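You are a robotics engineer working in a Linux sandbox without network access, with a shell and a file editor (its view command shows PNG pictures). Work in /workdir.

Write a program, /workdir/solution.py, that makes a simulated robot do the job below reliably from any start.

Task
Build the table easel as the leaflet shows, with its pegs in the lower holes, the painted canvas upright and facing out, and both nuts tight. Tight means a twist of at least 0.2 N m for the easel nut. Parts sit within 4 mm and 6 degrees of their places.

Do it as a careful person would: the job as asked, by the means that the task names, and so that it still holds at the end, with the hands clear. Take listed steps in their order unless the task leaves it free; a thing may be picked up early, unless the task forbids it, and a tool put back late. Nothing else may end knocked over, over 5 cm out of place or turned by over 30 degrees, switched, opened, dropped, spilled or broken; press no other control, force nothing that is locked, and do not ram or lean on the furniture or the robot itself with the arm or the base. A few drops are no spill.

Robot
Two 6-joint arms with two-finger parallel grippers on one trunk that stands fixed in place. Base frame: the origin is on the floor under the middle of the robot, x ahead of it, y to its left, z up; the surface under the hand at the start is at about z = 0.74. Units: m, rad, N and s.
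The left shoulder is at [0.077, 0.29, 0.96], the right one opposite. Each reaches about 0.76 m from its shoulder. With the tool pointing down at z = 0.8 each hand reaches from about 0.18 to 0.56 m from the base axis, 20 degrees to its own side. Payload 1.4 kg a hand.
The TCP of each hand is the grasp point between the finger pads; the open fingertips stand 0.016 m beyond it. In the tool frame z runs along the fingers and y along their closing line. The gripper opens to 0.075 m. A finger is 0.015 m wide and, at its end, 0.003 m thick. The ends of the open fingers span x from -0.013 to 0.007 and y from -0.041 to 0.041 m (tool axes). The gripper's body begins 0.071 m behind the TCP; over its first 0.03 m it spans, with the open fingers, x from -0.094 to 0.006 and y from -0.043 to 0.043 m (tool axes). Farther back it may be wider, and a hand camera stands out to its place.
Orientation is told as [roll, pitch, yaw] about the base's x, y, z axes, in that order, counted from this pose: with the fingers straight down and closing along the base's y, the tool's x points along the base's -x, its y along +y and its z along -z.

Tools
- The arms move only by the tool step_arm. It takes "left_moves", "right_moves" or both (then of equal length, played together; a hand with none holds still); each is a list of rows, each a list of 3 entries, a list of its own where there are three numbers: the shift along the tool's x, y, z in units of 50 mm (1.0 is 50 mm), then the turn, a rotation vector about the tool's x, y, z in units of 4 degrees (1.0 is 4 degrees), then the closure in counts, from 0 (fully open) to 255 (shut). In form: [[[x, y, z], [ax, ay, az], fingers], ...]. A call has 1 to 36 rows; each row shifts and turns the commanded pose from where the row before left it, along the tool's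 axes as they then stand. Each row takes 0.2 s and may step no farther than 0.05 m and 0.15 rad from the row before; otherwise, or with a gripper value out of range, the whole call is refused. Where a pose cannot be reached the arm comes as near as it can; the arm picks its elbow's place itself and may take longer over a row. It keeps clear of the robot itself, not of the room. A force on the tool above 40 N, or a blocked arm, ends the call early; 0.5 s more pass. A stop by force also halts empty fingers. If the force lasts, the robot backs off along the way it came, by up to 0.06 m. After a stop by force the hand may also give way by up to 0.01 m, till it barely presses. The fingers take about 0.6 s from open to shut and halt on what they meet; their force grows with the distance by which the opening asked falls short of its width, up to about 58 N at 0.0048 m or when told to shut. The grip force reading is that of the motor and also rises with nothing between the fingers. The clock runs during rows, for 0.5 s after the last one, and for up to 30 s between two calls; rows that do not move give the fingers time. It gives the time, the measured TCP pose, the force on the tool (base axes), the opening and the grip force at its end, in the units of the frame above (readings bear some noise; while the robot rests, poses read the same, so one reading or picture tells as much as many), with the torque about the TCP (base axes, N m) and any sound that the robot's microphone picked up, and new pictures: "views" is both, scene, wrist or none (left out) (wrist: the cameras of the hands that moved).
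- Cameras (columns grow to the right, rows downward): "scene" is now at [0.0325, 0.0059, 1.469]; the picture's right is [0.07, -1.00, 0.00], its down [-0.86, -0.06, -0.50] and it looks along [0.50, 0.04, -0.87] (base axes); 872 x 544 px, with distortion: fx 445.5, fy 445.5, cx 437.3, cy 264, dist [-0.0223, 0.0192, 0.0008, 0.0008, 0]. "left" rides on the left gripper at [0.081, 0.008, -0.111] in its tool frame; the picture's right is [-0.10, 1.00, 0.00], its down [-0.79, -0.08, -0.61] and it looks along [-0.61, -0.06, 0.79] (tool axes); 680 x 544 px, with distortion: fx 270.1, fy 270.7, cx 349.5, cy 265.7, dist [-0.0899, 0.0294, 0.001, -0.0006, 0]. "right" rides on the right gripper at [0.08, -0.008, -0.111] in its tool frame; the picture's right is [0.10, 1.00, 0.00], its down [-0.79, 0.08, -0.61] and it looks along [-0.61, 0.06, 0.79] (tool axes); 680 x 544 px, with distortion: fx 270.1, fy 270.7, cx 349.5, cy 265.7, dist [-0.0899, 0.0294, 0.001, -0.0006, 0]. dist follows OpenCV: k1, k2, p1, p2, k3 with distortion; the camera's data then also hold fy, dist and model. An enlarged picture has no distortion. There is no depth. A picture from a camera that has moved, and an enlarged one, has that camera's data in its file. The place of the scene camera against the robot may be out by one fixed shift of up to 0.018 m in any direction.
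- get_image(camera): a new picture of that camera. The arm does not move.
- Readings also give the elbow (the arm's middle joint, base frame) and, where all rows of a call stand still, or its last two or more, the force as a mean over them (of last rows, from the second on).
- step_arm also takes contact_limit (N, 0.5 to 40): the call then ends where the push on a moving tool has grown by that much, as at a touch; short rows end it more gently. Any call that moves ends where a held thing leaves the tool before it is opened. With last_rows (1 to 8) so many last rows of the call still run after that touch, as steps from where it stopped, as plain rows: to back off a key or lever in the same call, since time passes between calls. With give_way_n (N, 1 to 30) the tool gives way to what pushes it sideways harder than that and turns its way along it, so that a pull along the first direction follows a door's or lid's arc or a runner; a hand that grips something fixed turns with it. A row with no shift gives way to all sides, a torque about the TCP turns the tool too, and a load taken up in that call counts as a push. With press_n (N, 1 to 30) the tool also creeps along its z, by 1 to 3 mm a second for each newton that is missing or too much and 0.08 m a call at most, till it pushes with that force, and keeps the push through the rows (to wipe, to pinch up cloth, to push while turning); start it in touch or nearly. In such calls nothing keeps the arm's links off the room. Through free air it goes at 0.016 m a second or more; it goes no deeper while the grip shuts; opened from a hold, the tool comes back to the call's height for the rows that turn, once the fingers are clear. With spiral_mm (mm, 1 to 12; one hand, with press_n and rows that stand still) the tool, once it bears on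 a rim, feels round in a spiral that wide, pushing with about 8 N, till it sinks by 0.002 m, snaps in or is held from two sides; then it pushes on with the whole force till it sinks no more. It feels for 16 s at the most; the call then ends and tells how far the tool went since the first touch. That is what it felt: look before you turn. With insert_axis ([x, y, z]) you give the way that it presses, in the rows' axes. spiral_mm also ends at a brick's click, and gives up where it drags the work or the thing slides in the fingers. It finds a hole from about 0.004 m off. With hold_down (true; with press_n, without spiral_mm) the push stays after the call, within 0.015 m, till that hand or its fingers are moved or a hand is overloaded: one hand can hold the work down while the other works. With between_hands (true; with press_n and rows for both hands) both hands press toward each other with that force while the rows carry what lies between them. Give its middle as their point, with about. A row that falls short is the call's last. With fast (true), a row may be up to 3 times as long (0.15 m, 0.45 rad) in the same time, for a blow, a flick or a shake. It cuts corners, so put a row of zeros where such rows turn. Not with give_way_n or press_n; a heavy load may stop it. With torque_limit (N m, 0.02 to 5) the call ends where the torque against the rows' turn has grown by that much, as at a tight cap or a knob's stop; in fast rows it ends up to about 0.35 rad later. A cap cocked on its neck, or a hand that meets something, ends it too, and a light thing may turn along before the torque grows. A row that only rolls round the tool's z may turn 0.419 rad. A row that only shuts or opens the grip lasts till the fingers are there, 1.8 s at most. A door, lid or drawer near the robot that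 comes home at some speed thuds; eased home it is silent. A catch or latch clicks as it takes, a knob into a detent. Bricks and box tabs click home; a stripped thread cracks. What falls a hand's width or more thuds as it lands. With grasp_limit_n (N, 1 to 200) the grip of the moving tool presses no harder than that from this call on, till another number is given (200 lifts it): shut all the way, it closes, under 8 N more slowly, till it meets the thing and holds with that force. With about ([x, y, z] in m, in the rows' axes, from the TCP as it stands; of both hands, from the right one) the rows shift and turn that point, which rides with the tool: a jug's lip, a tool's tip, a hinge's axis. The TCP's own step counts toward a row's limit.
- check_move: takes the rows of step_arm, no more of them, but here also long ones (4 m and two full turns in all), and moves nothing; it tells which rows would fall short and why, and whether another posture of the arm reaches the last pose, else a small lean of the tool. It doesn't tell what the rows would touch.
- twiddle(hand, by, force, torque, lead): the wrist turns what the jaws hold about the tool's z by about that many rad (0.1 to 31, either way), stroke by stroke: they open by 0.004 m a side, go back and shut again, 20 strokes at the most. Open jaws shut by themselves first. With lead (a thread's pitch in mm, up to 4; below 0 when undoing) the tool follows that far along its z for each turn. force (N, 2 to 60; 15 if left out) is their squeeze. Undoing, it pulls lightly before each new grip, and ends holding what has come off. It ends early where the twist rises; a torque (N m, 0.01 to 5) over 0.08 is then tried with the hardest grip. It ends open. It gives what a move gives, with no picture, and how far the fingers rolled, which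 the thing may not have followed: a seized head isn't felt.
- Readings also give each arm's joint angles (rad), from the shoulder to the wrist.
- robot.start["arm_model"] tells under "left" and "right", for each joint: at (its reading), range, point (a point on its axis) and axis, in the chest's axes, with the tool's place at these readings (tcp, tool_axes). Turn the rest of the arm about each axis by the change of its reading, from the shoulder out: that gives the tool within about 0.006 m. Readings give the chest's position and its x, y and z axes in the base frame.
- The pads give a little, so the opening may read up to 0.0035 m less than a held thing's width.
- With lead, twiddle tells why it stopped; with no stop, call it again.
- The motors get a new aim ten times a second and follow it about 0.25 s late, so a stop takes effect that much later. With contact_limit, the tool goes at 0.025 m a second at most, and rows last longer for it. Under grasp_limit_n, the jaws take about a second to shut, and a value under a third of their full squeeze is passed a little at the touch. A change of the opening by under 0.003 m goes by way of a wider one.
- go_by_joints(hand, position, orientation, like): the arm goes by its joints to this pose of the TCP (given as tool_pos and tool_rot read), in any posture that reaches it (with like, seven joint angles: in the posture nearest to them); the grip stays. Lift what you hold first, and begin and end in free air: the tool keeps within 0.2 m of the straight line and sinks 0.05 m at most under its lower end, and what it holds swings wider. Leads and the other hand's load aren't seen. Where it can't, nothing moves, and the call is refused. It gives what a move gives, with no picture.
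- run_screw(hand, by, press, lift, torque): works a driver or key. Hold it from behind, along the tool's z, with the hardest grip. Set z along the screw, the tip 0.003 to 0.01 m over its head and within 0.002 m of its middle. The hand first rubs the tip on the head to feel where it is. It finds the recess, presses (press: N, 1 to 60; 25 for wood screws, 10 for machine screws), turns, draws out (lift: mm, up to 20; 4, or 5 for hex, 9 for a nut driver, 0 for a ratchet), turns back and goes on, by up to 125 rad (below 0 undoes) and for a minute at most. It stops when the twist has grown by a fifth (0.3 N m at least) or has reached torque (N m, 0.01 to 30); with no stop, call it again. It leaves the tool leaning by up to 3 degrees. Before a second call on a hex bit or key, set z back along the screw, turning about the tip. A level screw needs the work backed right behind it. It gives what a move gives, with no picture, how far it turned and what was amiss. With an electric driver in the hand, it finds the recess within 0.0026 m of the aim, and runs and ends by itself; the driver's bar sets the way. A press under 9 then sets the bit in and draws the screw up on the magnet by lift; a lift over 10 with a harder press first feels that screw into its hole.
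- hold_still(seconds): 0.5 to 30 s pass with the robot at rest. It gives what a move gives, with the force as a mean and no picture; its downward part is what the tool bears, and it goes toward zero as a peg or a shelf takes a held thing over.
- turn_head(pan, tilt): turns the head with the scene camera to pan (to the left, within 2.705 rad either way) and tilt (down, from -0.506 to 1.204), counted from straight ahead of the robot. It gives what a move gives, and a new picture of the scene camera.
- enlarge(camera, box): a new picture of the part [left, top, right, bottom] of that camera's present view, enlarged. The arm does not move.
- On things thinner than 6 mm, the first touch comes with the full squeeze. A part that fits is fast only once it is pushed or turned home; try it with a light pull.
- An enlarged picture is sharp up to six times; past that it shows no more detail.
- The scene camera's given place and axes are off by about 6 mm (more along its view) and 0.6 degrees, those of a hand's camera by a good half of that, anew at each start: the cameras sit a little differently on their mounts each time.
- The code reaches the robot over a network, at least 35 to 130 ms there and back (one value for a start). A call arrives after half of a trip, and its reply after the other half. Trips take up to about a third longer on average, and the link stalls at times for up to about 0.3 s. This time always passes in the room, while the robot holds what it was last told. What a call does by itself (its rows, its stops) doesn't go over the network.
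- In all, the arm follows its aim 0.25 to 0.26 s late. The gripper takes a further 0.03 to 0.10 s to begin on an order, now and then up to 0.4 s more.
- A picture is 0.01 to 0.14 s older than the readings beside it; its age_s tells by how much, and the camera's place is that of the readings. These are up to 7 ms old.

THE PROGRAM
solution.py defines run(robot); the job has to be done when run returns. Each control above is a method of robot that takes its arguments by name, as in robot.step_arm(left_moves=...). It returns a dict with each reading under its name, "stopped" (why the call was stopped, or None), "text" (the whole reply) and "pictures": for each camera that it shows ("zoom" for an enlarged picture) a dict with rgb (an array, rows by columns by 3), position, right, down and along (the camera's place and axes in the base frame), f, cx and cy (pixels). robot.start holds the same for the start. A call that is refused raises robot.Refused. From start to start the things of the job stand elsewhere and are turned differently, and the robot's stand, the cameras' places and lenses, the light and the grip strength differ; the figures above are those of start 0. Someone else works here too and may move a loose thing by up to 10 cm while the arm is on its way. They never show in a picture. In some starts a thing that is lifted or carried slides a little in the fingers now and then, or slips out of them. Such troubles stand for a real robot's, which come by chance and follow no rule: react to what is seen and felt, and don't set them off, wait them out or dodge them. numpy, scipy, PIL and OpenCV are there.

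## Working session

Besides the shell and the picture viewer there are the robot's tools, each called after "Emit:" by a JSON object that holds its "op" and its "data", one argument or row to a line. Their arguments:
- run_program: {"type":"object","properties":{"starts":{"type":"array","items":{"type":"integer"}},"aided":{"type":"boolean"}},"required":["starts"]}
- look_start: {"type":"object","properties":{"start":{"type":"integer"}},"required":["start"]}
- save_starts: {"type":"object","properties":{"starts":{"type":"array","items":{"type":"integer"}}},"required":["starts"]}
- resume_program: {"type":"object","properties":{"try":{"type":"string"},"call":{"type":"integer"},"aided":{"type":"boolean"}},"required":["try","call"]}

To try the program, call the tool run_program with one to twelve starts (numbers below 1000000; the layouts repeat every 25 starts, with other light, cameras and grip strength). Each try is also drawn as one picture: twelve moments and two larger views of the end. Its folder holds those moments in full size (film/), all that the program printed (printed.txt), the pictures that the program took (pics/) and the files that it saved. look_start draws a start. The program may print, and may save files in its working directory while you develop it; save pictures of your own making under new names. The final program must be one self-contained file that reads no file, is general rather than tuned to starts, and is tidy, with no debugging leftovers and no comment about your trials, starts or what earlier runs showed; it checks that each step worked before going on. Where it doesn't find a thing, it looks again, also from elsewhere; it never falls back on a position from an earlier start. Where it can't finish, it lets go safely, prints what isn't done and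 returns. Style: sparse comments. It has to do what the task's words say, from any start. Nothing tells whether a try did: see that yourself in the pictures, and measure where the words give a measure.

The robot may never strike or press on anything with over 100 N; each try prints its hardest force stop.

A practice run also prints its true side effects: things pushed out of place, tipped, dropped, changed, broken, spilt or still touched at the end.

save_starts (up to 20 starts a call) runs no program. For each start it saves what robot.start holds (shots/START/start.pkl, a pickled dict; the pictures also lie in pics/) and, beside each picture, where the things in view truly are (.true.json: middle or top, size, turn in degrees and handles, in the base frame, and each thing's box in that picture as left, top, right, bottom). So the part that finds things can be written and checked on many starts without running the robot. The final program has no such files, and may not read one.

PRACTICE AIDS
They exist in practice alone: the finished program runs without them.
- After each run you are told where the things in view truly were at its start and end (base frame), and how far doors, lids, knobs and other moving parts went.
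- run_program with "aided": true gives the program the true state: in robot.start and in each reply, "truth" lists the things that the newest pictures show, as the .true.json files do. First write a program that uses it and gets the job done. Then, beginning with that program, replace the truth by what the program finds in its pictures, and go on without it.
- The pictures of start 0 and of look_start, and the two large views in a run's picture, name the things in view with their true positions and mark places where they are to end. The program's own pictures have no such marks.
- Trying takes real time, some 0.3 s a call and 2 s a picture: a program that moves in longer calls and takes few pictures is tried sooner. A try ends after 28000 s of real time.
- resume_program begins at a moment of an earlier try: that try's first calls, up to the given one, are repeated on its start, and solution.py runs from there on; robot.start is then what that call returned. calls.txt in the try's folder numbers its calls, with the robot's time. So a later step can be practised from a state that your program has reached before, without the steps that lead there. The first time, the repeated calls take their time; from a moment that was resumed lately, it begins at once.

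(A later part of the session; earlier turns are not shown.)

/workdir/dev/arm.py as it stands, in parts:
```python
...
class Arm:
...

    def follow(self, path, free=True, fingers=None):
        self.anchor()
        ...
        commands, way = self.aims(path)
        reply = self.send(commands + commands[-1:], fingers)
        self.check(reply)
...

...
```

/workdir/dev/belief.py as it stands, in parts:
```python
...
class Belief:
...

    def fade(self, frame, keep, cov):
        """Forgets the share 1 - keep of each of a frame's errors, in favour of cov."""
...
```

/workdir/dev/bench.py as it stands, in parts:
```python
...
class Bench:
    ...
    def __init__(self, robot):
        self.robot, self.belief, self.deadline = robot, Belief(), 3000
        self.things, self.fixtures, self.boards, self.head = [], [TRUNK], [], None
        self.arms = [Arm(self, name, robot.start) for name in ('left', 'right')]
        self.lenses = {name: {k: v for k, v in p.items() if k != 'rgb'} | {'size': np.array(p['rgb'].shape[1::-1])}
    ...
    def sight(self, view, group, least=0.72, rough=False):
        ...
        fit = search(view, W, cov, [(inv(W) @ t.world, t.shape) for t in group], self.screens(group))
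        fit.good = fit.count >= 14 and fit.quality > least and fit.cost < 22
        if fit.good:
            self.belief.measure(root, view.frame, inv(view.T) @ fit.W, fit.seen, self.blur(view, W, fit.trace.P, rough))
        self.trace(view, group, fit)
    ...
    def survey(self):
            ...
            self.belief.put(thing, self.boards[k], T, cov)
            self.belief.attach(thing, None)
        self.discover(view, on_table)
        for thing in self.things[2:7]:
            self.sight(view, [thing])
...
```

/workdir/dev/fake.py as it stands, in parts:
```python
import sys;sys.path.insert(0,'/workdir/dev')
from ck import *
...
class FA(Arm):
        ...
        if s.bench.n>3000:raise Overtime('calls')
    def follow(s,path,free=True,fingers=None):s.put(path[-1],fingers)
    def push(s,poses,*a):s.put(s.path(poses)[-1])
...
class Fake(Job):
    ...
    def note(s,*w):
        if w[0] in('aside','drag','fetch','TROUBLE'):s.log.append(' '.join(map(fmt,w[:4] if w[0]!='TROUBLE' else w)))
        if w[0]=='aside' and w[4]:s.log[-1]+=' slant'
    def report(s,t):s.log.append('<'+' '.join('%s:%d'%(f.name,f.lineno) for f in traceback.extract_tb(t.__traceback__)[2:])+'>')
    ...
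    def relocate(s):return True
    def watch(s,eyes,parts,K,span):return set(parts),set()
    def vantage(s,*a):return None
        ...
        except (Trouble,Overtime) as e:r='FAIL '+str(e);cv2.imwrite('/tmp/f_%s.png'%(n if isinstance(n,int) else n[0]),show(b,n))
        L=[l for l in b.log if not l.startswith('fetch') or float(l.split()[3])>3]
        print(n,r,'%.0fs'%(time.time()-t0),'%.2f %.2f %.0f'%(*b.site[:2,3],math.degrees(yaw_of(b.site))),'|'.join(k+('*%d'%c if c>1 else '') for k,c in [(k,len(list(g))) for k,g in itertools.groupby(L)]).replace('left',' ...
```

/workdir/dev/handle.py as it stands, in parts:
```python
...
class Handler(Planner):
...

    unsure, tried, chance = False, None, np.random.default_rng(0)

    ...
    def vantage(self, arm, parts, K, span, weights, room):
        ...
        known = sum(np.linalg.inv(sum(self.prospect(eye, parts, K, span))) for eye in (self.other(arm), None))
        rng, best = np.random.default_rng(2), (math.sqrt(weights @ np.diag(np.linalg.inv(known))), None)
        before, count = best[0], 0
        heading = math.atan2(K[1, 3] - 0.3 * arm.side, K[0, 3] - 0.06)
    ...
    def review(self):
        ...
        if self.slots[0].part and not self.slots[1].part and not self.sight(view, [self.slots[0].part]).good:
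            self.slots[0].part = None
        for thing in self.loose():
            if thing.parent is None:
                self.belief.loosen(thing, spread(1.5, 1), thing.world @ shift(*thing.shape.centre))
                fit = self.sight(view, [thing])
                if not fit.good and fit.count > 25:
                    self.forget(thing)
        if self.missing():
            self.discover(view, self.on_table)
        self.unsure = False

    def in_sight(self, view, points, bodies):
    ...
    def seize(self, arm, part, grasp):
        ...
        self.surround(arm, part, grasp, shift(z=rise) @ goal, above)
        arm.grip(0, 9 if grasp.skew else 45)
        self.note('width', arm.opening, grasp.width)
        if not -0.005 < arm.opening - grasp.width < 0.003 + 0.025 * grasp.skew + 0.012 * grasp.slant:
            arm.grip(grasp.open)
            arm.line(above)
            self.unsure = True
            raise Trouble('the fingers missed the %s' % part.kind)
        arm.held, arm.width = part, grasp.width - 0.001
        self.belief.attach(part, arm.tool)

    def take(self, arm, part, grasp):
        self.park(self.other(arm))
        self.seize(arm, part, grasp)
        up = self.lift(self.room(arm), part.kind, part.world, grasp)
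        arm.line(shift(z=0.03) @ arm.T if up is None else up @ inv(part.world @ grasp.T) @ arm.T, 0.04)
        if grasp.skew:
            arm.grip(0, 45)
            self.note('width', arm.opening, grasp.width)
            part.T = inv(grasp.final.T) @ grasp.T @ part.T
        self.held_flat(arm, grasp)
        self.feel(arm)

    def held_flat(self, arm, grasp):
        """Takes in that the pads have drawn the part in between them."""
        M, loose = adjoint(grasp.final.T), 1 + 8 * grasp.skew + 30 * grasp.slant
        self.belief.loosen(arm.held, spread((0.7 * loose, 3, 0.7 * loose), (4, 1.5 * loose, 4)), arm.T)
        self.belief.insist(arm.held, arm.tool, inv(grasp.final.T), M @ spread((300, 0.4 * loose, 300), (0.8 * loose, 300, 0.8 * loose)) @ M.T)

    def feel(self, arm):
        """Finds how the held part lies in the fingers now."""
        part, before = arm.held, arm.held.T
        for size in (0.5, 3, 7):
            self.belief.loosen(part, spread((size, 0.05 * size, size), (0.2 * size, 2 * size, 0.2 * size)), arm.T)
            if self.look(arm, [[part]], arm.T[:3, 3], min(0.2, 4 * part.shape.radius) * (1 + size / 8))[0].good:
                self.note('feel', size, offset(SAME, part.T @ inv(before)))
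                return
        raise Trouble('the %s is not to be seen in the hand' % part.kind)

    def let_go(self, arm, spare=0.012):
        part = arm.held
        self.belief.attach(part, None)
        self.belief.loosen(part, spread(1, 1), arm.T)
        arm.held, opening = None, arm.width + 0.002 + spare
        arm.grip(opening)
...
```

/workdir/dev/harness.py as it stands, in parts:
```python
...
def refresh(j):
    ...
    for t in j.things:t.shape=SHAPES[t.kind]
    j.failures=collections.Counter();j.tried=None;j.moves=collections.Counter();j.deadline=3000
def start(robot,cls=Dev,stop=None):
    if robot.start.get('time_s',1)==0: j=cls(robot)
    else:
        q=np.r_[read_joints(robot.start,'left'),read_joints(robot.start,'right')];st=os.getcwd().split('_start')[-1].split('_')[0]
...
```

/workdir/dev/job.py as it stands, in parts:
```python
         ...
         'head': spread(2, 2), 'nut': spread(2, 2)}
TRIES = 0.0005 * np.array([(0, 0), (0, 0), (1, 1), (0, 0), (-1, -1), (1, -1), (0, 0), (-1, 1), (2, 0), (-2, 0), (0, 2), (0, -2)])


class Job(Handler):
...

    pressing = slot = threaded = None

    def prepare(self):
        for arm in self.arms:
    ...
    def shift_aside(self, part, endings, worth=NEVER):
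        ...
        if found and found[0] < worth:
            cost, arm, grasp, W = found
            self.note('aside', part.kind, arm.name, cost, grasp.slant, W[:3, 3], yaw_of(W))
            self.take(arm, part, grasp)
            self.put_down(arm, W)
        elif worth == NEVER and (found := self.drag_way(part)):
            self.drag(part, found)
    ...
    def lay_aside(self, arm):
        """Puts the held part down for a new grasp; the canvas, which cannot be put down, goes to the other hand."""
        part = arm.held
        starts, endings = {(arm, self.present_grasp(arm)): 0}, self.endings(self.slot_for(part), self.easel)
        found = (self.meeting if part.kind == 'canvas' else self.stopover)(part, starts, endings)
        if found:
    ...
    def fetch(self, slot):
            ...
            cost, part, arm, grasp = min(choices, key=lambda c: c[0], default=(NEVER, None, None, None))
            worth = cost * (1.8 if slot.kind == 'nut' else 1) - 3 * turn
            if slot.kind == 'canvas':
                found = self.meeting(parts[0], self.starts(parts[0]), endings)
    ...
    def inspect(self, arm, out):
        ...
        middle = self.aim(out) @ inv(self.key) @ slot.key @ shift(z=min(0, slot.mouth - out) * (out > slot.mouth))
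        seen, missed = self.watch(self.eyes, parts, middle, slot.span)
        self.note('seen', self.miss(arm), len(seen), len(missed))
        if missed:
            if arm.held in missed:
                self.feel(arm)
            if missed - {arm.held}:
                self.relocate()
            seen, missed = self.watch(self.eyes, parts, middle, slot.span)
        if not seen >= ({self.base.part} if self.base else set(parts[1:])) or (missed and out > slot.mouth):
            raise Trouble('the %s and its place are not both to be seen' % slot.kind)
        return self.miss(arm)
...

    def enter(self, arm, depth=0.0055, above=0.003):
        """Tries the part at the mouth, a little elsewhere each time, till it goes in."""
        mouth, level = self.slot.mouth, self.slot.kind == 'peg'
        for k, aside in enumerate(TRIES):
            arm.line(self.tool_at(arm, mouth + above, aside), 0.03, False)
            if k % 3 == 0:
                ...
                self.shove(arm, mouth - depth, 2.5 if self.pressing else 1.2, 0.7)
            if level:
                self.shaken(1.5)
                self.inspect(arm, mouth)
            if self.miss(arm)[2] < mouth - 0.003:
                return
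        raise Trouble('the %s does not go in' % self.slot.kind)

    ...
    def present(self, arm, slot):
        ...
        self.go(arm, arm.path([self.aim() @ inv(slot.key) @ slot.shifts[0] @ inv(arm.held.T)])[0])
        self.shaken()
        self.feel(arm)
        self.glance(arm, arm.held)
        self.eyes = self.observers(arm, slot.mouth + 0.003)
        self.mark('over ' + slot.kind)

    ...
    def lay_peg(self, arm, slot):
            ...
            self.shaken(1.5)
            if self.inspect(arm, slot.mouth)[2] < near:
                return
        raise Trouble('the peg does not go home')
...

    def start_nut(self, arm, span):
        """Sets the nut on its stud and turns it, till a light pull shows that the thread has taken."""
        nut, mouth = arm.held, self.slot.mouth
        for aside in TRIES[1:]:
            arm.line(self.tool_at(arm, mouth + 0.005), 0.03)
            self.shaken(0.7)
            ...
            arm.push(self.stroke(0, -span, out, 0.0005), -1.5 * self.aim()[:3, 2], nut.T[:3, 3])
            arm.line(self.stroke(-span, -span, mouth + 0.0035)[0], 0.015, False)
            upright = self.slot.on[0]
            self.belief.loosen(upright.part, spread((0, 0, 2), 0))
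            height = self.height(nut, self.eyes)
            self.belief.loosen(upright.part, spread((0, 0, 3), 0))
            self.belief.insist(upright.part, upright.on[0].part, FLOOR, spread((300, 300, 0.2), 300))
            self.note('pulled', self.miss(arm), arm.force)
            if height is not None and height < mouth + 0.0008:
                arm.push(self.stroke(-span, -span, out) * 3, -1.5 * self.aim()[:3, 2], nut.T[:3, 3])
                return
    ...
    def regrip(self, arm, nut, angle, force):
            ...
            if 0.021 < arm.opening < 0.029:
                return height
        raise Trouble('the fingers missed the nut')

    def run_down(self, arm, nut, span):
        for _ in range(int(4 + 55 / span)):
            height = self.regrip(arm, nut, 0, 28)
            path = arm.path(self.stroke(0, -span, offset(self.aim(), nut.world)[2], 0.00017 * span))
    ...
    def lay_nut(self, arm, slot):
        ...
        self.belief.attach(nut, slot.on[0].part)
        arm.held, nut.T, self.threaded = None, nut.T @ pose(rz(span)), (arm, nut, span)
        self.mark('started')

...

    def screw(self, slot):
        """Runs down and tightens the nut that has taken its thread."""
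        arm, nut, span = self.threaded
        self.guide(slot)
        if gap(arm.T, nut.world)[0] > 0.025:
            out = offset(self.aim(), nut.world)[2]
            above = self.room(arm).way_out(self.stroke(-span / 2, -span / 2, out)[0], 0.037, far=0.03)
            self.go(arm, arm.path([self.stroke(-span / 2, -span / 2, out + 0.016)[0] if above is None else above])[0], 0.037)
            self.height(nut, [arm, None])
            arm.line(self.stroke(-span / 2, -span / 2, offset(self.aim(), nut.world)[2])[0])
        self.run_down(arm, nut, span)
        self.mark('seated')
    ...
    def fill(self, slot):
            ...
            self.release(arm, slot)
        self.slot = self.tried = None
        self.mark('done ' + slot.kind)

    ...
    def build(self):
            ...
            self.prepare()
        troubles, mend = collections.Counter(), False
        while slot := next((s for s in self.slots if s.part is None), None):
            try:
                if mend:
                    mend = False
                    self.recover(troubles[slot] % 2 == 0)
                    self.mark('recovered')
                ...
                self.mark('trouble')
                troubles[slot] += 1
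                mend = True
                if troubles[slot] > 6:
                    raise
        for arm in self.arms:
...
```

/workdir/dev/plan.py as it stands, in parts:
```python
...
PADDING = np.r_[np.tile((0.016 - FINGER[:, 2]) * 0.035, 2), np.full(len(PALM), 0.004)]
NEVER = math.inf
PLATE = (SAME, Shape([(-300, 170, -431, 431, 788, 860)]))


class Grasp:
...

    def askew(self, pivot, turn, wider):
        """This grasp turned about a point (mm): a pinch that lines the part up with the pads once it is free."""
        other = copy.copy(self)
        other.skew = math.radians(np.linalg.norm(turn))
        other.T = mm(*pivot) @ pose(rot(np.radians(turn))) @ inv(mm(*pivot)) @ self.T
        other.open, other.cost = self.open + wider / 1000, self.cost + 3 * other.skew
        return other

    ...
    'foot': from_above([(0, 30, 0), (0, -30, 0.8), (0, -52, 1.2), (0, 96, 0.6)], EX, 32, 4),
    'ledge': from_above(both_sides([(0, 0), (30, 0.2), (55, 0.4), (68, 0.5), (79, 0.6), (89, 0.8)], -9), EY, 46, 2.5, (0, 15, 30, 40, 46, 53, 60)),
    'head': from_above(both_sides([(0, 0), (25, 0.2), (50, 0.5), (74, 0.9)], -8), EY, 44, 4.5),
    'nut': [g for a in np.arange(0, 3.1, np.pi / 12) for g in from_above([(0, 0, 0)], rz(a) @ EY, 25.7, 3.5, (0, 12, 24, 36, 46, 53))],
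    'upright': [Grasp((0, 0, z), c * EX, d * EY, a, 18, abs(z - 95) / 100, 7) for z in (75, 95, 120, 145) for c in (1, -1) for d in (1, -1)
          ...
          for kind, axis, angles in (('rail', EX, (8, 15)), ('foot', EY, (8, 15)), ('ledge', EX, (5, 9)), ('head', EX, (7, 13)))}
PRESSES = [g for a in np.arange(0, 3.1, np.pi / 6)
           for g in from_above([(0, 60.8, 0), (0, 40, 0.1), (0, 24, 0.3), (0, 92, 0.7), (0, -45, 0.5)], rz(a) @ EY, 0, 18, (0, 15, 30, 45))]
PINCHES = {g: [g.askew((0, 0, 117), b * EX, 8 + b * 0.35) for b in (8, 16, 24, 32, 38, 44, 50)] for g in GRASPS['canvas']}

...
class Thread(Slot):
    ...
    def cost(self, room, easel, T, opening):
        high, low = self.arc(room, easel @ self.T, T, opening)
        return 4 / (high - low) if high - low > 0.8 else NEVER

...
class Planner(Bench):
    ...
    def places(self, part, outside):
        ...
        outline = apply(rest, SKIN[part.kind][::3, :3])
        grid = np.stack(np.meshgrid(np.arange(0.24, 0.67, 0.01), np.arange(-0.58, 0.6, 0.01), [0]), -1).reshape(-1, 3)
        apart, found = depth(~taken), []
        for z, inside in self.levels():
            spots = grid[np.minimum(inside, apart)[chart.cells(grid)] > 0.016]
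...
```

View /workdir/pics/s.png

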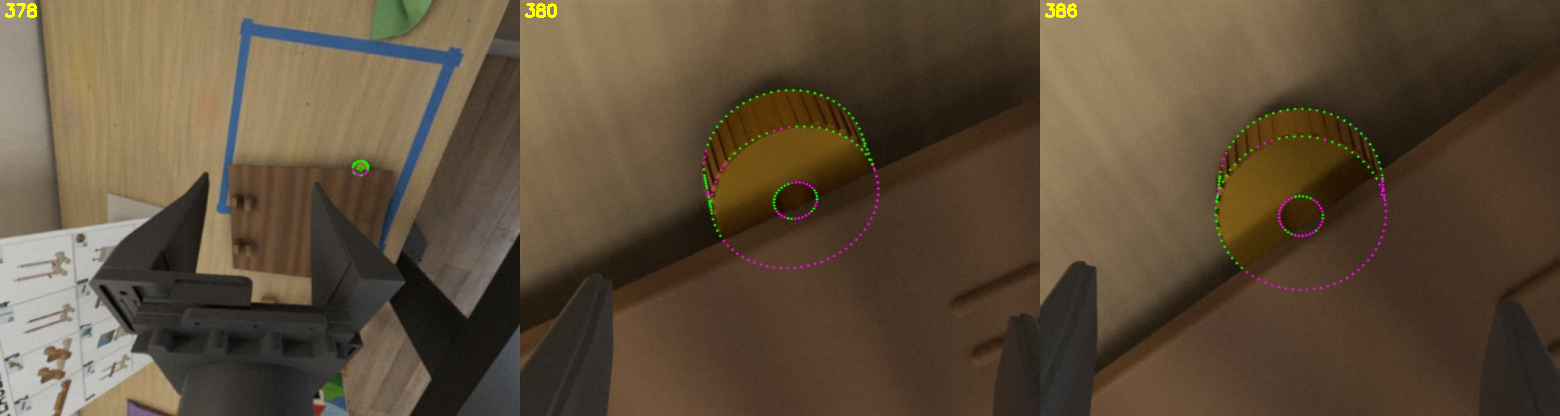

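```bash
cd /workdir/dev; cat sub.py; cat > /tmp/e1.py <<'E'
import sys;sys.path.insert(0,'/workdir/dev')
from sub import sub
# --- belief
sub('belief.py','''    def fade(self, frame, keep, cov):''','''    def widen(self, frame, base, surprise, suspects):
        """Adds the doubt that lets each suspect frame account, up to its limit, for a surprise in how frame lies to base."""
        A = self.rates(frame, base)
        for suspect, limit in suspects.items():
            s = self.slots[suspect]
            B = A[:, s] @ self.P[s, s]
            step = B.T @ np.linalg.solve(B @ A[:, s].T + spread(0.1, 0.1), surprise)
            self.P[s, s] += np.outer(step, step) * (limit / max(limit, np.abs(step).max())) ** 2

    def fade(self, frame, keep, cov):''')
sub('bench.py','''        fit.good = fit.count >= 14 and fit.quality > least and fit.cost < 22
        if fit.good:
''','''        plain = fit.count >= 60 and fit.quality > least + 0.16
        fit.good = fit.count >= 14 and fit.quality > least and fit.cost < (150 if plain else 22)
        if fit.good:
            self.shown.update(group)
            if fit.cost > 16:
                suspects = {f: 1 for f in root.lineage() if f.kind} | {arm.tool: 0.006 for arm in self.arms}
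                self.belief.widen(root, view.frame, offset(W, fit.W), suspects)
''','''        self.things, self.fixtures, self.boards, self.head = [], [TRUNK], [], None
''','''        self.things, self.fixtures, self.boards, self.head, self.shown = [], [TRUNK], [], None, set()
        self.chance = np.random.default_rng(0)
''','''            self.belief.attach(thing, None)
            self.belief.loosen(thing, spread((8, 4, 1), (2, 1, 3)))
''','''            if gap(thing.world, self.boards[1].world @ CANVAS_STAND)[0] < 0.12:
                self.belief.put(thing, self.boards[1], CANVAS_STAND, 0)
            self.belief.attach(thing, None)
            self.belief.loosen(thing, spread((8, 4, 1), (2, 1, 3)))
''')
# --- handle
sub('handle.py','''unsure, tried, chance = False, None, np.random.default_rng(0)''','''unsure, tried = False, None''',
'''        rng, best = np.random.default_rng(2), (math.sqrt(weights @ np.diag(np.linalg.inv(known))), None)
''','''        rng, best = self.chance, (math.sqrt(weights @ np.diag(np.linalg.inv(known))), None)
''',
'''            self.slots[0].part = None
        for thing in self.loose():
''','''            self.slots[0].part = None
        for board in self.boards:
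            self.belief.loosen(board, spread((5, 5, 0), (0, 0, 2)))
            self.sight(view, [board], 0.55, True)
        for thing in self.loose():
''',
'''                    self.forget(thing)
        if self.missing():
''','''                    self.forget(thing)
                    if thing in self.things:
                        self.sight(view, [thing])
        if self.missing():
''',
'''        arm.grip(0, 9 if grasp.skew else 45)
        self.note('width', arm.opening, grasp.width)
''','''        arm.grip(0, 9 if grasp.skew else 45)
        for _ in range(3):
            # Wider than a peg: the fingertips have the chocks beside it.
            if part.kind == 'peg' and arm.opening > 0.0127:
                self.note('chocks', arm.opening)
                higher = shift(z=0.0012) @ arm.T
                arm.grip(grasp.open)
                arm.settle(higher, 0.5, 1.2, 3)
                arm.grip(0, 45)
        self.note('width', arm.opening, grasp.width)
''',
'''        up = self.lift(self.room(arm), part.kind, part.world, grasp)
        arm.line(shift(z=0.03) @ arm.T if up is None else up @ inv(part.world @ grasp.T) @ arm.T, 0.04)
        if grasp.skew:
            arm.grip(0, 45)
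            self.note('width', arm.opening, grasp.width)
            part.T = inv(grasp.final.T) @ grasp.T @ part.T
        self.held_flat(arm, grasp)
        self.feel(arm)
''','''        if grasp.skew:
            self.tilt_out(arm, part, grasp)
        else:
            up = self.lift(self.room(arm), part.kind, part.world, grasp)
            arm.line(shift(z=0.03) @ arm.T if up is None else up @ inv(part.world @ grasp.T) @ arm.T, 0.04)
        self.held_flat(arm, grasp)
        self.feel(arm)

    def tilt_out(self, arm, canvas, grasp):
        """Leans the pinched canvas forward in its stand till it lies flat between the pads, and draws it out in a firm grip."""
        stand, hold, skew, poses = pose(rz(yaw_of(canvas.world)), canvas.world[:3, 3]), inv(canvas.T), grasp.skew, []
        for lean in np.radians(np.arange(1, 19)):
            deep = min(0.03, 0.9 * (0.016 * math.cos(lean) - 0.014) / math.sin(lean))
            W = stand @ shift(0, 0.0075, 0.03 - deep) @ pose(rx(lean)) @ mm(y=-7)
            for skew in np.maximum(skew - np.radians([3, 2, 1]), 0):
                inside, outside = (W @ shift(z=z) @ PIVOT @ pose(rx(skew - grasp.skew)) @ inv(PIVOT) @ hold for z in (0, deep + 0.006))
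                if all(arm.solve(T, 0.035) is not None for T in (inside, outside)):
                    break
            poses.append(inside)
            if skew < 0.01:
                break
        arm.follow(arm.path(poses + poses[-1:]), False)
        self.note('leant', math.degrees(grasp.skew), math.degrees(lean), math.degrees(skew), arm.opening, offset(poses[-1], arm.T))
        arm.follow(arm.path(poses[-1:]) + arm.steps(outside, 0.04) + arm.steps(shift(z=0.008) @ outside, 0.04, outside), False, grasp_limit_n=200)
        arm.grip(0, 45)
        self.note('width', arm.opening, grasp.width)
        canvas.T = inv(grasp.final.T) @ grasp.T @ canvas.T
''',
'''        part, before = arm.held, arm.held.T
''','''        part = arm.held
        before = part.T  #dev
''')
sub('arm.py','''    def follow(self, path, free=True, fingers=None):''','''    def follow(self, path, free=True, fingers=None, **options):''',
'''self.send(commands + commands[-1:], fingers)''','''self.send(commands + commands[-1:], fingers, **options)''')
sub('plan.py','''    def askew(self, pivot, turn, wider):
        """This grasp turned about a point (mm): a pinch that lines the part up with the pads once it is free."""
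        other = copy.copy(self)
        other.skew = math.radians(np.linalg.norm(turn))
        other.T = mm(*pivot) @ pose(rot(np.radians(turn))) @ inv(mm(*pivot)) @ self.T
        other.open, other.cost = self.open + wider / 1000, self.cost + 3 * other.skew
''','''    def askew(self, degrees):
        """This grasp leant about the canvas's top edge: a pinch that lines the canvas up with the pads as it comes free."""
        other = copy.copy(self)
        other.skew = math.radians(degrees)
        other.T = PIVOT @ pose(rx(other.skew)) @ inv(PIVOT) @ self.T
        other.open, other.cost = self.open + 0.008 + 0.02 * other.skew, self.cost + 3 * other.skew
''','''[g.askew((0, 0, 117), b * EX, 8 + b * 0.35) for b in''','''[g.askew(b) for b in''',
'''NEVER = math.inf
''','''NEVER = math.inf
PIVOT = mm(z=117)
''',
'''(0, 15, 30, 40, 46, 53, 60))''','''(0, 15, 30, 40, 46, 50.5, 53))''','''(0, 12, 24, 36, 46, 53))''','''(0, 12, 24, 36, 44, 50))''',
'''        return 4 / (high - low) if''','''        return 2 / (high - low) if''',
'''PRESSES = [''','''TWIRLS = [Grasp((0, 0, 3.5 + 7 * abs(math.sin(math.radians(a)))), EY, -EZ, a, 25.7) for a in range(-48, 49, 6)]
PRESSES = [''',
'''np.arange(-0.58, 0.6, 0.01), [0]), -1).reshape(-1, 3)
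''','''np.arange(-0.58, 0.6, 0.01), [0]), -1).reshape(-1, 3)
        grid = grid + self.chance.uniform(-0.005, 0.005, 3) * (1, 1, 0)
''',
'''            for yaw in np.radians(np.arange(0, 360, 15)) if len(spots) else ():
''','''            for yaw in np.radians(np.arange(0, 360, 15) + self.chance.uniform(0, 15)) if len(spots) else ():
''',
'''        lying = np.array([1.2 + 0.008 / room + np.linalg.norm(W[:3, 3] - part.world[:3, 3]) for room, W in places], np.float32)
''','''        heights, flat = np.array([W[2, 3] - TABLE for _, W in places]), places[0][1] @ shift(z=0)
        flat[2, 3] = 0
        lowest = [(moved(flat @ grasp.T, hand_balls(grasp.open)) @ (0, 0, 1, -1) - PADDING).min() for _, grasp in pairs]
        link[heights[:, None] + lowest < 0.0012] = NEVER
        apart = np.array([gap(W, part.world) for _, W in places])
        lying = (1.2 + 0.008 / np.array([room for room, _ in places]) + apart[:, 0] + 5 * (apart < (0.025, 0.3)).all(1)).astype(np.float32)
''')
sub('plan.py','''        heights, flat = np.array([W[2, 3] - TABLE for _, W in places]), places[0][1] @ shift(z=0)
        flat[2, 3] = 0
''','''        heights, flat = np.array([W[2, 3] - TABLE for _, W in places]), pose(places[0][1][:3, :3])
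''')
# --- job
sub('job.py','''TRIES = 0.0005 * np.array([(0, 0), (0, 0), (1, 1), (0, 0), (-1, -1), (1, -1), (0, 0), (-1, 1), (2, 0), (-2, 0), (0, 2), (0, -2)])
''','''TRIES = 0.00062 * np.array([(0, 0)] + [math.sqrt(k) * rz(2.4 * k)[:2, 0] for k in range(11)])
''',
'''    pressing = slot = threaded = None
''','''    pressing = slot = threaded = None
    troubles = 0
''',
'''            cost, arm, grasp, W = found
            self.note('aside', part.kind, arm.name, cost, grasp.slant''','''            arm, grasp, W = found[1:]
            self.note('aside', part.kind, arm.name, found[0], grasp.slant''',
'''        elif worth == NEVER and (found := self.drag_way(part)):''','''        elif worth == NEVER and len(starts) < 20 and (found := self.drag_way(part)):''',
'''            worth = cost * (1.8 if slot.kind == 'nut' else 1) - 3 * turn
''','''            worth = cost - 3 * turn
''',
'''        if missed:
            if arm.held in missed:
                self.feel(arm)
            if missed - {arm.held}:
                self.relocate()
            seen, missed = self.watch(self.eyes, parts, middle, slot.span)
        if not seen >= ({self.base.part} if self.base else set(parts[1:])) or (missed and out > slot.mouth):
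''','''        if missed:
            if arm.held in missed and out > slot.mouth:
                self.feel(arm)
            if missed - {arm.held}:
                self.relocate()
            self.watch(self.eyes, parts, middle, slot.span)
        if not self.shown >= set(parts):
''',
'''        seen, missed = self.watch(self.eyes, parts, middle, slot.span)
        self.note('seen', self.miss(arm), len(seen), len(missed))
''','''        missed = self.watch(self.eyes, parts, middle, slot.span)[1]
        self.note('seen', self.miss(arm), len(missed))
''',
'''        for k, aside in enumerate(TRIES):
''','''        for k, aside in enumerate(TRIES * (1 + 0.4 * min(self.troubles, 2))):
''',
'''            if level:
                self.shaken(1.5)
                self.inspect(arm, mouth)
            if self.miss(arm)[2] < mouth - 0.003:
                return
''','''            entered = self.miss(arm)[2] < mouth - 0.003
            if level:
                self.shaken(1.5)
                if not entered:
                    self.touching(arm)
                miss = self.inspect(arm, mouth)
                entered = entered and miss[2] < mouth - 0.003 and np.abs(miss[:2]).max() < 0.002
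            if entered:
                return
''',
'''    def enter(self, arm, depth''','''    def touching(self, arm):
        """Takes in that the held part's key bears on the rim of its hole."""
        part, base, M = arm.held, self.slot.on[0].part, adjoint(self.key)
        W = part.world @ self.key @ shift(z=self.slot.mouth - self.miss(arm)[2]) @ inv(self.key)
        self.belief.insist(part, base, inv(base.world) @ W, M @ spread((300, 300, 1), 300) @ M.T)

    def enter(self, arm, depth''',
'''        self.shaken()
        self.feel(arm)
        self.glance(arm, arm.held)
''','''        self.shaken()
        self.shown.clear()
        self.feel(arm)
        self.glance(arm, arm.held)
''',
'''            if self.inspect(arm, slot.mouth)[2] < near:
''','''            miss = self.inspect(arm, slot.mouth)
            if np.abs(miss[:2]).max() > 0.003:
                break
            if miss[2] < near:
''',
'''        for aside in TRIES[1:]:
''','''        for aside in 0.6 * TRIES[1:]:
''',
'''            arm.line(self.stroke(-span, -span, mouth + 0.0035)[0], 0.015, False)
            upright = self.slot.on[0]
            self.belief.loosen(upright.part, spread((0, 0, 2), 0))
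            height = self.height(nut, self.eyes)
            self.belief.loosen(upright.part, spread((0, 0, 3), 0))
            self.belief.insist(upright.part, upright.on[0].part, FLOOR, spread((300, 300, 0.2), 300))
            self.note('pulled', self.miss(arm), arm.force)
            if height is not None and height < mouth + 0.0008:
''','''            if self.holds_on(arm, -span):
''',
'''    def start_nut(self, arm, span):''','''    def holds_on(self, arm, angle):
        """Pulls lightly at the nut, and tells whether the head rail comes along with it."""
        upright, mouth = self.slot.on[0], self.slot.mouth
        for pull in (0.0045, 0.007):
            arm.line(self.stroke(angle, angle, mouth + pull)[0], 0.015, False)
            self.belief.loosen(upright.part, spread((0, 0, 2.5), 0))
            height = self.height(arm.held, self.eyes)
            if height is None or not mouth - 0.0003 < height < mouth + 0.0015:
                break
        self.belief.loosen(upright.part, spread((0, 0, 4), 0))
        self.belief.insist(upright.part, upright.on[0].part, FLOOR, spread((300, 300, 0.2), 300))
        self.note('pulled', pull, self.miss(arm), arm.force)
        return height is not None and height < mouth + 0.0007

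    def start_nut(self, arm, span):''',
'''                return height
        raise Trouble('the fingers missed the nut')
''','''                return height
        if height is None:
            self.threaded, self.unsure = None, True
            self.forget(nut)
        raise Trouble('the fingers missed the nut')
''',
'''        arm.held, nut.T, self.threaded = None, nut.T @ pose(rz(span)), (arm, nut, span)
''','''        arm.held, self.threaded = None, nut
        arm.grip(0.037)
''',
'''        arm, nut, span = self.threaded
        self.guide(slot)
        if gap(arm.T, nut.world)[0] > 0.025:
            out = offset(self.aim(), nut.world)[2]
            above = self.room(arm).way_out(self.stroke(-span / 2, -span / 2, out)[0], 0.037, far=0.03)
            self.go(arm, arm.path([self.stroke(-span / 2, -span / 2, out + 0.016)[0] if above is None else above])[0], 0.037)
            self.height(nut, [arm, None])
            arm.line(self.stroke(-span / 2, -span / 2, offset(self.aim(), nut.world)[2])[0])
''','''        nut = self.threaded
        self.guide(slot)
        near = [a for a in self.arms if gap(a.T, nut.world)[0] < 0.025]
        arm, hold, span = self.best_hold(slot, near)
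        for other in near:
            self.back_off(other, 0.037)
        self.hold, self.tried = hold, (arm, 'twirl')
        self.belief.turn(nut, pose(rz(-yaw_of(inv(self.aim()) @ nut.world))))
        self.park(self.other(arm))
        out = offset(self.aim(), nut.world)[2]
        above = Room(arm, self.solids()).way_out(self.stroke(-span / 2, -span / 2, out)[0], 0.037, far=0.03)
        self.go(arm, arm.path([self.stroke(-span / 2, -span / 2, out + 0.016)[0] if above is None else above])[0], 0.037)
        self.glance(arm, nut)
        self.height(nut, [arm, None])
        arm.line(self.stroke(-span / 2, -span / 2, offset(self.aim(), nut.world)[2])[0])
''',
'''    def screw(self, slot):''','''    def best_hold(self, slot, near):
        """The arm, the tool pose on the nut and the length of stroke that run it down soonest."""
        options = []
        for arm, grasp in itertools.product(self.arms, TWIRLS):
            high, low = slot.arc(Room(arm, self.built_before(slot, self.easel)), self.aim(), grasp.T, 0.036)
            span = min(high - low - 0.15, 3.3)
            if span > 0.6:
                cost = 3 / span + 0.3 * (arm not in near) + 0.3 * grasp.cost + self.failures[arm, 'twirl']
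                options.append((cost, arm, pose(rz(high - 0.1)) @ grasp.T, span))
        if not options:
            raise Trouble('the nut is not to be reached')
        best = min(options, key=lambda o: o[0])
        self.note('twirl', best[1].name, best[3], best[2][2, :3])
        return best[1:]

    def screw(self, slot):''',
'''        troubles, mend = collections.Counter(), False
''','''        mend = False
''','''                    self.recover(troubles[slot] % 2 == 0)''','''                    self.recover(self.troubles % 2 == 0)''',
'''                troubles[slot] += 1
                mend = True
                if troubles[slot] > 6:
''','''                self.troubles += 1
                mend = True
                if self.troubles > 7:
''','''        self.slot = self.tried = None
''','''        self.slot, self.tried, self.troubles = None, None, 0
''')
sub('harness.py','''j.deadline=3000
''','''j.deadline=3000
    j.shown=getattr(j,'shown',set());j.chance=getattr(j,'chance',None) or np.random.default_rng(0)
    if isinstance(j.threaded,tuple):j.threaded=j.threaded[1]
''')
sub('fake.py','''def follow(s,path,free=True,fingers=None):''','''def follow(s,path,free=True,fingers=None,**k):''',
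'''    def watch(s,eyes,parts,K,span):return set(parts),set()''','''    def watch(s,eyes,parts,K,span):s.shown|=set(parts);return set(parts),set()''',
'''if w[0] in('aside','drag','fetch','TROUBLE')''','''if w[0] in('aside','drag','fetch','TROUBLE','leant')''',
'''L=[l for l in b.log if not l.startswith('fetch') or float(l.split()[3])>3]''','''L=[l for l in b.log if not l.startswith('fetch') or float(l.split()[3])>3 or 'canvas' in l]''')
E
python /tmp/e1.py; grep -n "def mm" -A3 geom.py; grep -n "def spread" -A5 geom.py; cat mock.py | head -45; grep -n "nut.T\b" job.py
```

```text
def sub(f,*pairs):
    s=open('/workdir/dev/'+f).read()
    for a,b in zip(pairs[::2],pairs[1::2]):
        assert s.count(a)==1,(f,a,s.count(a));s=s.replace(a,b)
    open('/workdir/dev/'+f,'w').write(s)
158:def mm(x=0., y=0., z=0.):
159-    return shift(x / 1000, y / 1000, z / 1000)
139:def spread(mm, deg):
140-    """Covariance of a pose from its standard deviations along and about its own axes."""
141-    return np.diag(np.r_[np.broadcast_to(mm, 3) / 1000, np.radians(np.broadcast_to(deg, 3))] ** 2)
142-
143-
144-def nudge(d):
from plan import *
from truth import *
import pickle
np.set_printoptions(precision=3,suppress=True,linewidth=170)
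class R0:
    def __init__(s,n):s.start=pickle.load(open(f'/workdir/shots/{n}/start.pkl','rb'))
def mock(n,cls=Planner):
    b=cls(R0(n))
    for a in b.arms:
        a.base.T=np.eye(4);a.read=ik(a.side,pose(rz(1.22*a.side)@DOWN,(.13,.56*a.side,.98)));a.refresh()
    F=true_frames(true_things(n))
    if not [f for f in F if f.kind=='canvas board']:F.append(Frame([f for f in F if f.kind=='canvas'][0].T@inv(mm(0,118,6)),None,'canvas board'))
    for k in('upright board','canvas board'):b.boards.append(b.add(k,[f for f in F if f.kind==k][0].T,spread(1,1)));b.boards[-1].T[2,3]=TABLE
    for f in F:
        if 'board' not in f.kind:
            T=f.T.copy()
            if f.kind=='peg':T=pose(T[:3,:3],f.middle-T[:3,:3]@f.shape.centre)
            t=b.add(f.kind,T,spread(1,1))
            if f.kind in('rail','foot','ledge','head','nut') and f.tilt>.7:
                c=t.middle;R0_=rz(yaw_of(T));best=None
                for a in np.radians(np.arange(0,360,10)):
                    R=rot(np.array([math.cos(a),math.sin(a),0])*math.radians(f.tilt))@R0_;W=pose(R,c-R@t.shape.centre)
                    g=clearance(moved(W,SKIN[f.kind]),[x.solid for x in b.boards])
                    if best is None or g>best[0]:best=(g,W)
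                t.T=shift(z=max(0,-best[0]-.0007))@best[1]
    b.edge=min(b.boards[1].T[0,3]-.15,b.boards[0].T[0,3]-.15)-.04
    b.table=Chart.__new__(Chart);b.table.level=TABLE;X=b.table.place(np.indices(Chart.SIZE).transpose(1,2,0))
    b.clear=(X[...,0]>b.edge)&(X[...,1]<b.boards[0].T[1,3]+.2)&(X[...,1]>b.boards[1].T[1,3]-.3)
    x,y=(b.boards[0].T+b.boards[1].T)[:2,3]*500;b.fixtures.append((SAME,Shape([(x+325,x+500,y-170,y+170,740,1030)])))
    return b
def draw(b,name='',extra=()):
    im=np.full(Chart.SIZE+(3,),255,np.uint8);im[~b.clear]=200
    for T,s in b.fixtures[1:]:im[cover(T,s.points)]=(170,220,170)
    for t in b.things:
        for h in t.shape.hulls:im[cover(t.world,h)]={'nut':(0,200,255),'canvas':(255,0,0),'peg':(0,200,255),'rail':(0,0,220),'head':(0,150,0),'ledge':(200,0,200),'foot':(40,90,160)}.get(t.kind,(120,120,120) if 'board' in t.kind and h[:,2].max()<.007 else (60,60,60))
    for W,s in extra:cv2.drawContours(im,cv2.findContours(cover(W,s.points).astype(np.uint8),0,1)[0],-1,(0,0,0),1)
    for s in (1,-1):
        for r in (.6,.7):cv2.circle(im,(int((.3*s+.76)/.002),int((.06-.12)/.002)),int(r/.002),(0,0,0),1)
    im=np.ascontiguousarray(im[::-1,::-1][50:-40,70:-80]);cv2.putText(im,str(name),(5,30),0,1,(0,0,0),2);return im
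def sheet(ims,cols,f=.6):
    ims=ims+[ims[0]*0]*(-len(ims)%cols)
    cv2.imwrite('/workdir/pics/s.png',cv2.resize(np.vstack([np.hstack(ims[k:k+cols]) for k in range(0,len(ims),cols)]),None,fx=f,fy=f,interpolation=cv2.INTER_AREA))
417:            self.hold = inv(nut.T)
418:            arm.settle(self.tool_at(arm, mouth + 0.002, aside), (0.4, 0.4, 1.5), 0.5, 4, nut.T)
423:            arm.push(self.stroke(0, -span, out, 0.0005), -1.5 * self.aim()[:3, 2], nut.T[:3, 3])
425:                arm.push(self.stroke(-span, -span, out) * 3, -1.5 * self.aim()[:3, 2], nut.T[:3, 3])
454:            nut.T = nut.T @ shift(z=0.00017 * self.angle(arm))
473:        high, low = slot.arc(Room(arm, self.built_before(slot, self.easel)), self.aim(), inv(nut.T), 0.036)
```

```bash
cd /workdir/dev; export OMP_NUM_THREADS=1 OPENBLAS_NUM_THREADS=1; python - <<'E'
from sub import sub
sub('job.py',"        if not self.shown >= set(parts):\n","        if not self.shown >= ({self.base.part} if self.base else set(parts[1:])):\n")
sub('fake.py',"""s.log.append(' '.join(map(fmt,w[:4] if w[0]!='TROUBLE' else w)))""","""s.log.append(' '.join(map(fmt,w[:4] if w[0]!='TROUBLE' else w)))
        if w[0]=='twirl':s.log.append('twirl '+w[1])""")
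E
(timeout 100 python fake.py "[('037_start22',458),17]" > /tmp/a.txt 2>&1 &); timeout 100 python fake.py "[23,19]" 2>&1 | cut -c1-900; sleep 3; cut -c1-900 /tmp/a.txt
```

```text
23 OK 29s 0.43 0.11 25 as ledge L 3.982|as nut L 2.777|as foot R 2.553|fetch canvas R 2.586|leant 24 14 0|twirl L|span 2.5|twirl L|span 3.3
19 OK 42s 0.43 0.04 15 as foot R 2.257|as foot R 2.46|as peg R 2.064|as peg R 1.974|fetch canvas R 1.201|leant 8 3 0|as head L 3.322|twirl L|span 2.1|twirl L|span 3.3
('037_start22', 458) OK 21s 0.42 -0.01 10 as ledge L 4.883|fetch canvas R 1.045|leant 8 4 0|as head R 3.54 slant|twirl L|span 2.1|twirl L|span 3.3
17 OK 32s 0.51 0.15 30 drag foot L 5|as foot R 8.994 slant|as foot L 6.267|as foot L 3.454|as foot R 2.993|as ledge L 4.424|fetch meeting R 8.507|leant 38 18 10|twirl L|span 2.1|twirl L|span 2.6
```

```bash
cd /workdir; cp -r dev dev_bak7; cat > solution.py <<'E'
import sys;sys.path.insert(0,'/workdir/dev')
from harness import *
LIMIT[0]=480
class T(Dev):
    def build(s):
        for arm in s.arms:
            P = s.parking(arm)
            s.call('go_by_joints', hand=arm.name, position=P[:3, 3].tolist(), orientation=euler_of(P))
            arm.command = ik(arm.side, P)
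        s.survey()
        for arm in s.arms:
            s.calibrate(arm); s.park(arm)
        s.site = s.choose_site()
        for k in range(3):
            try:
                arm=s.fetch(s.slots[8]); s.note('HOLDS', arm.name, arm.opening); s.mark('holds')
                arm.line(shift(-0.03,0,0.01)@arm.T); s.feel(arm)
                break
            except Trouble as t:
                s.note('TROUBLE',t); s.mark('trouble'); s.recover(False)
                if s.carrier(): break
                if s.unsure: s.review()
        raise KeyboardInterrupt
def run(robot): start(robot,T)
E
```

```text
(no output)
```

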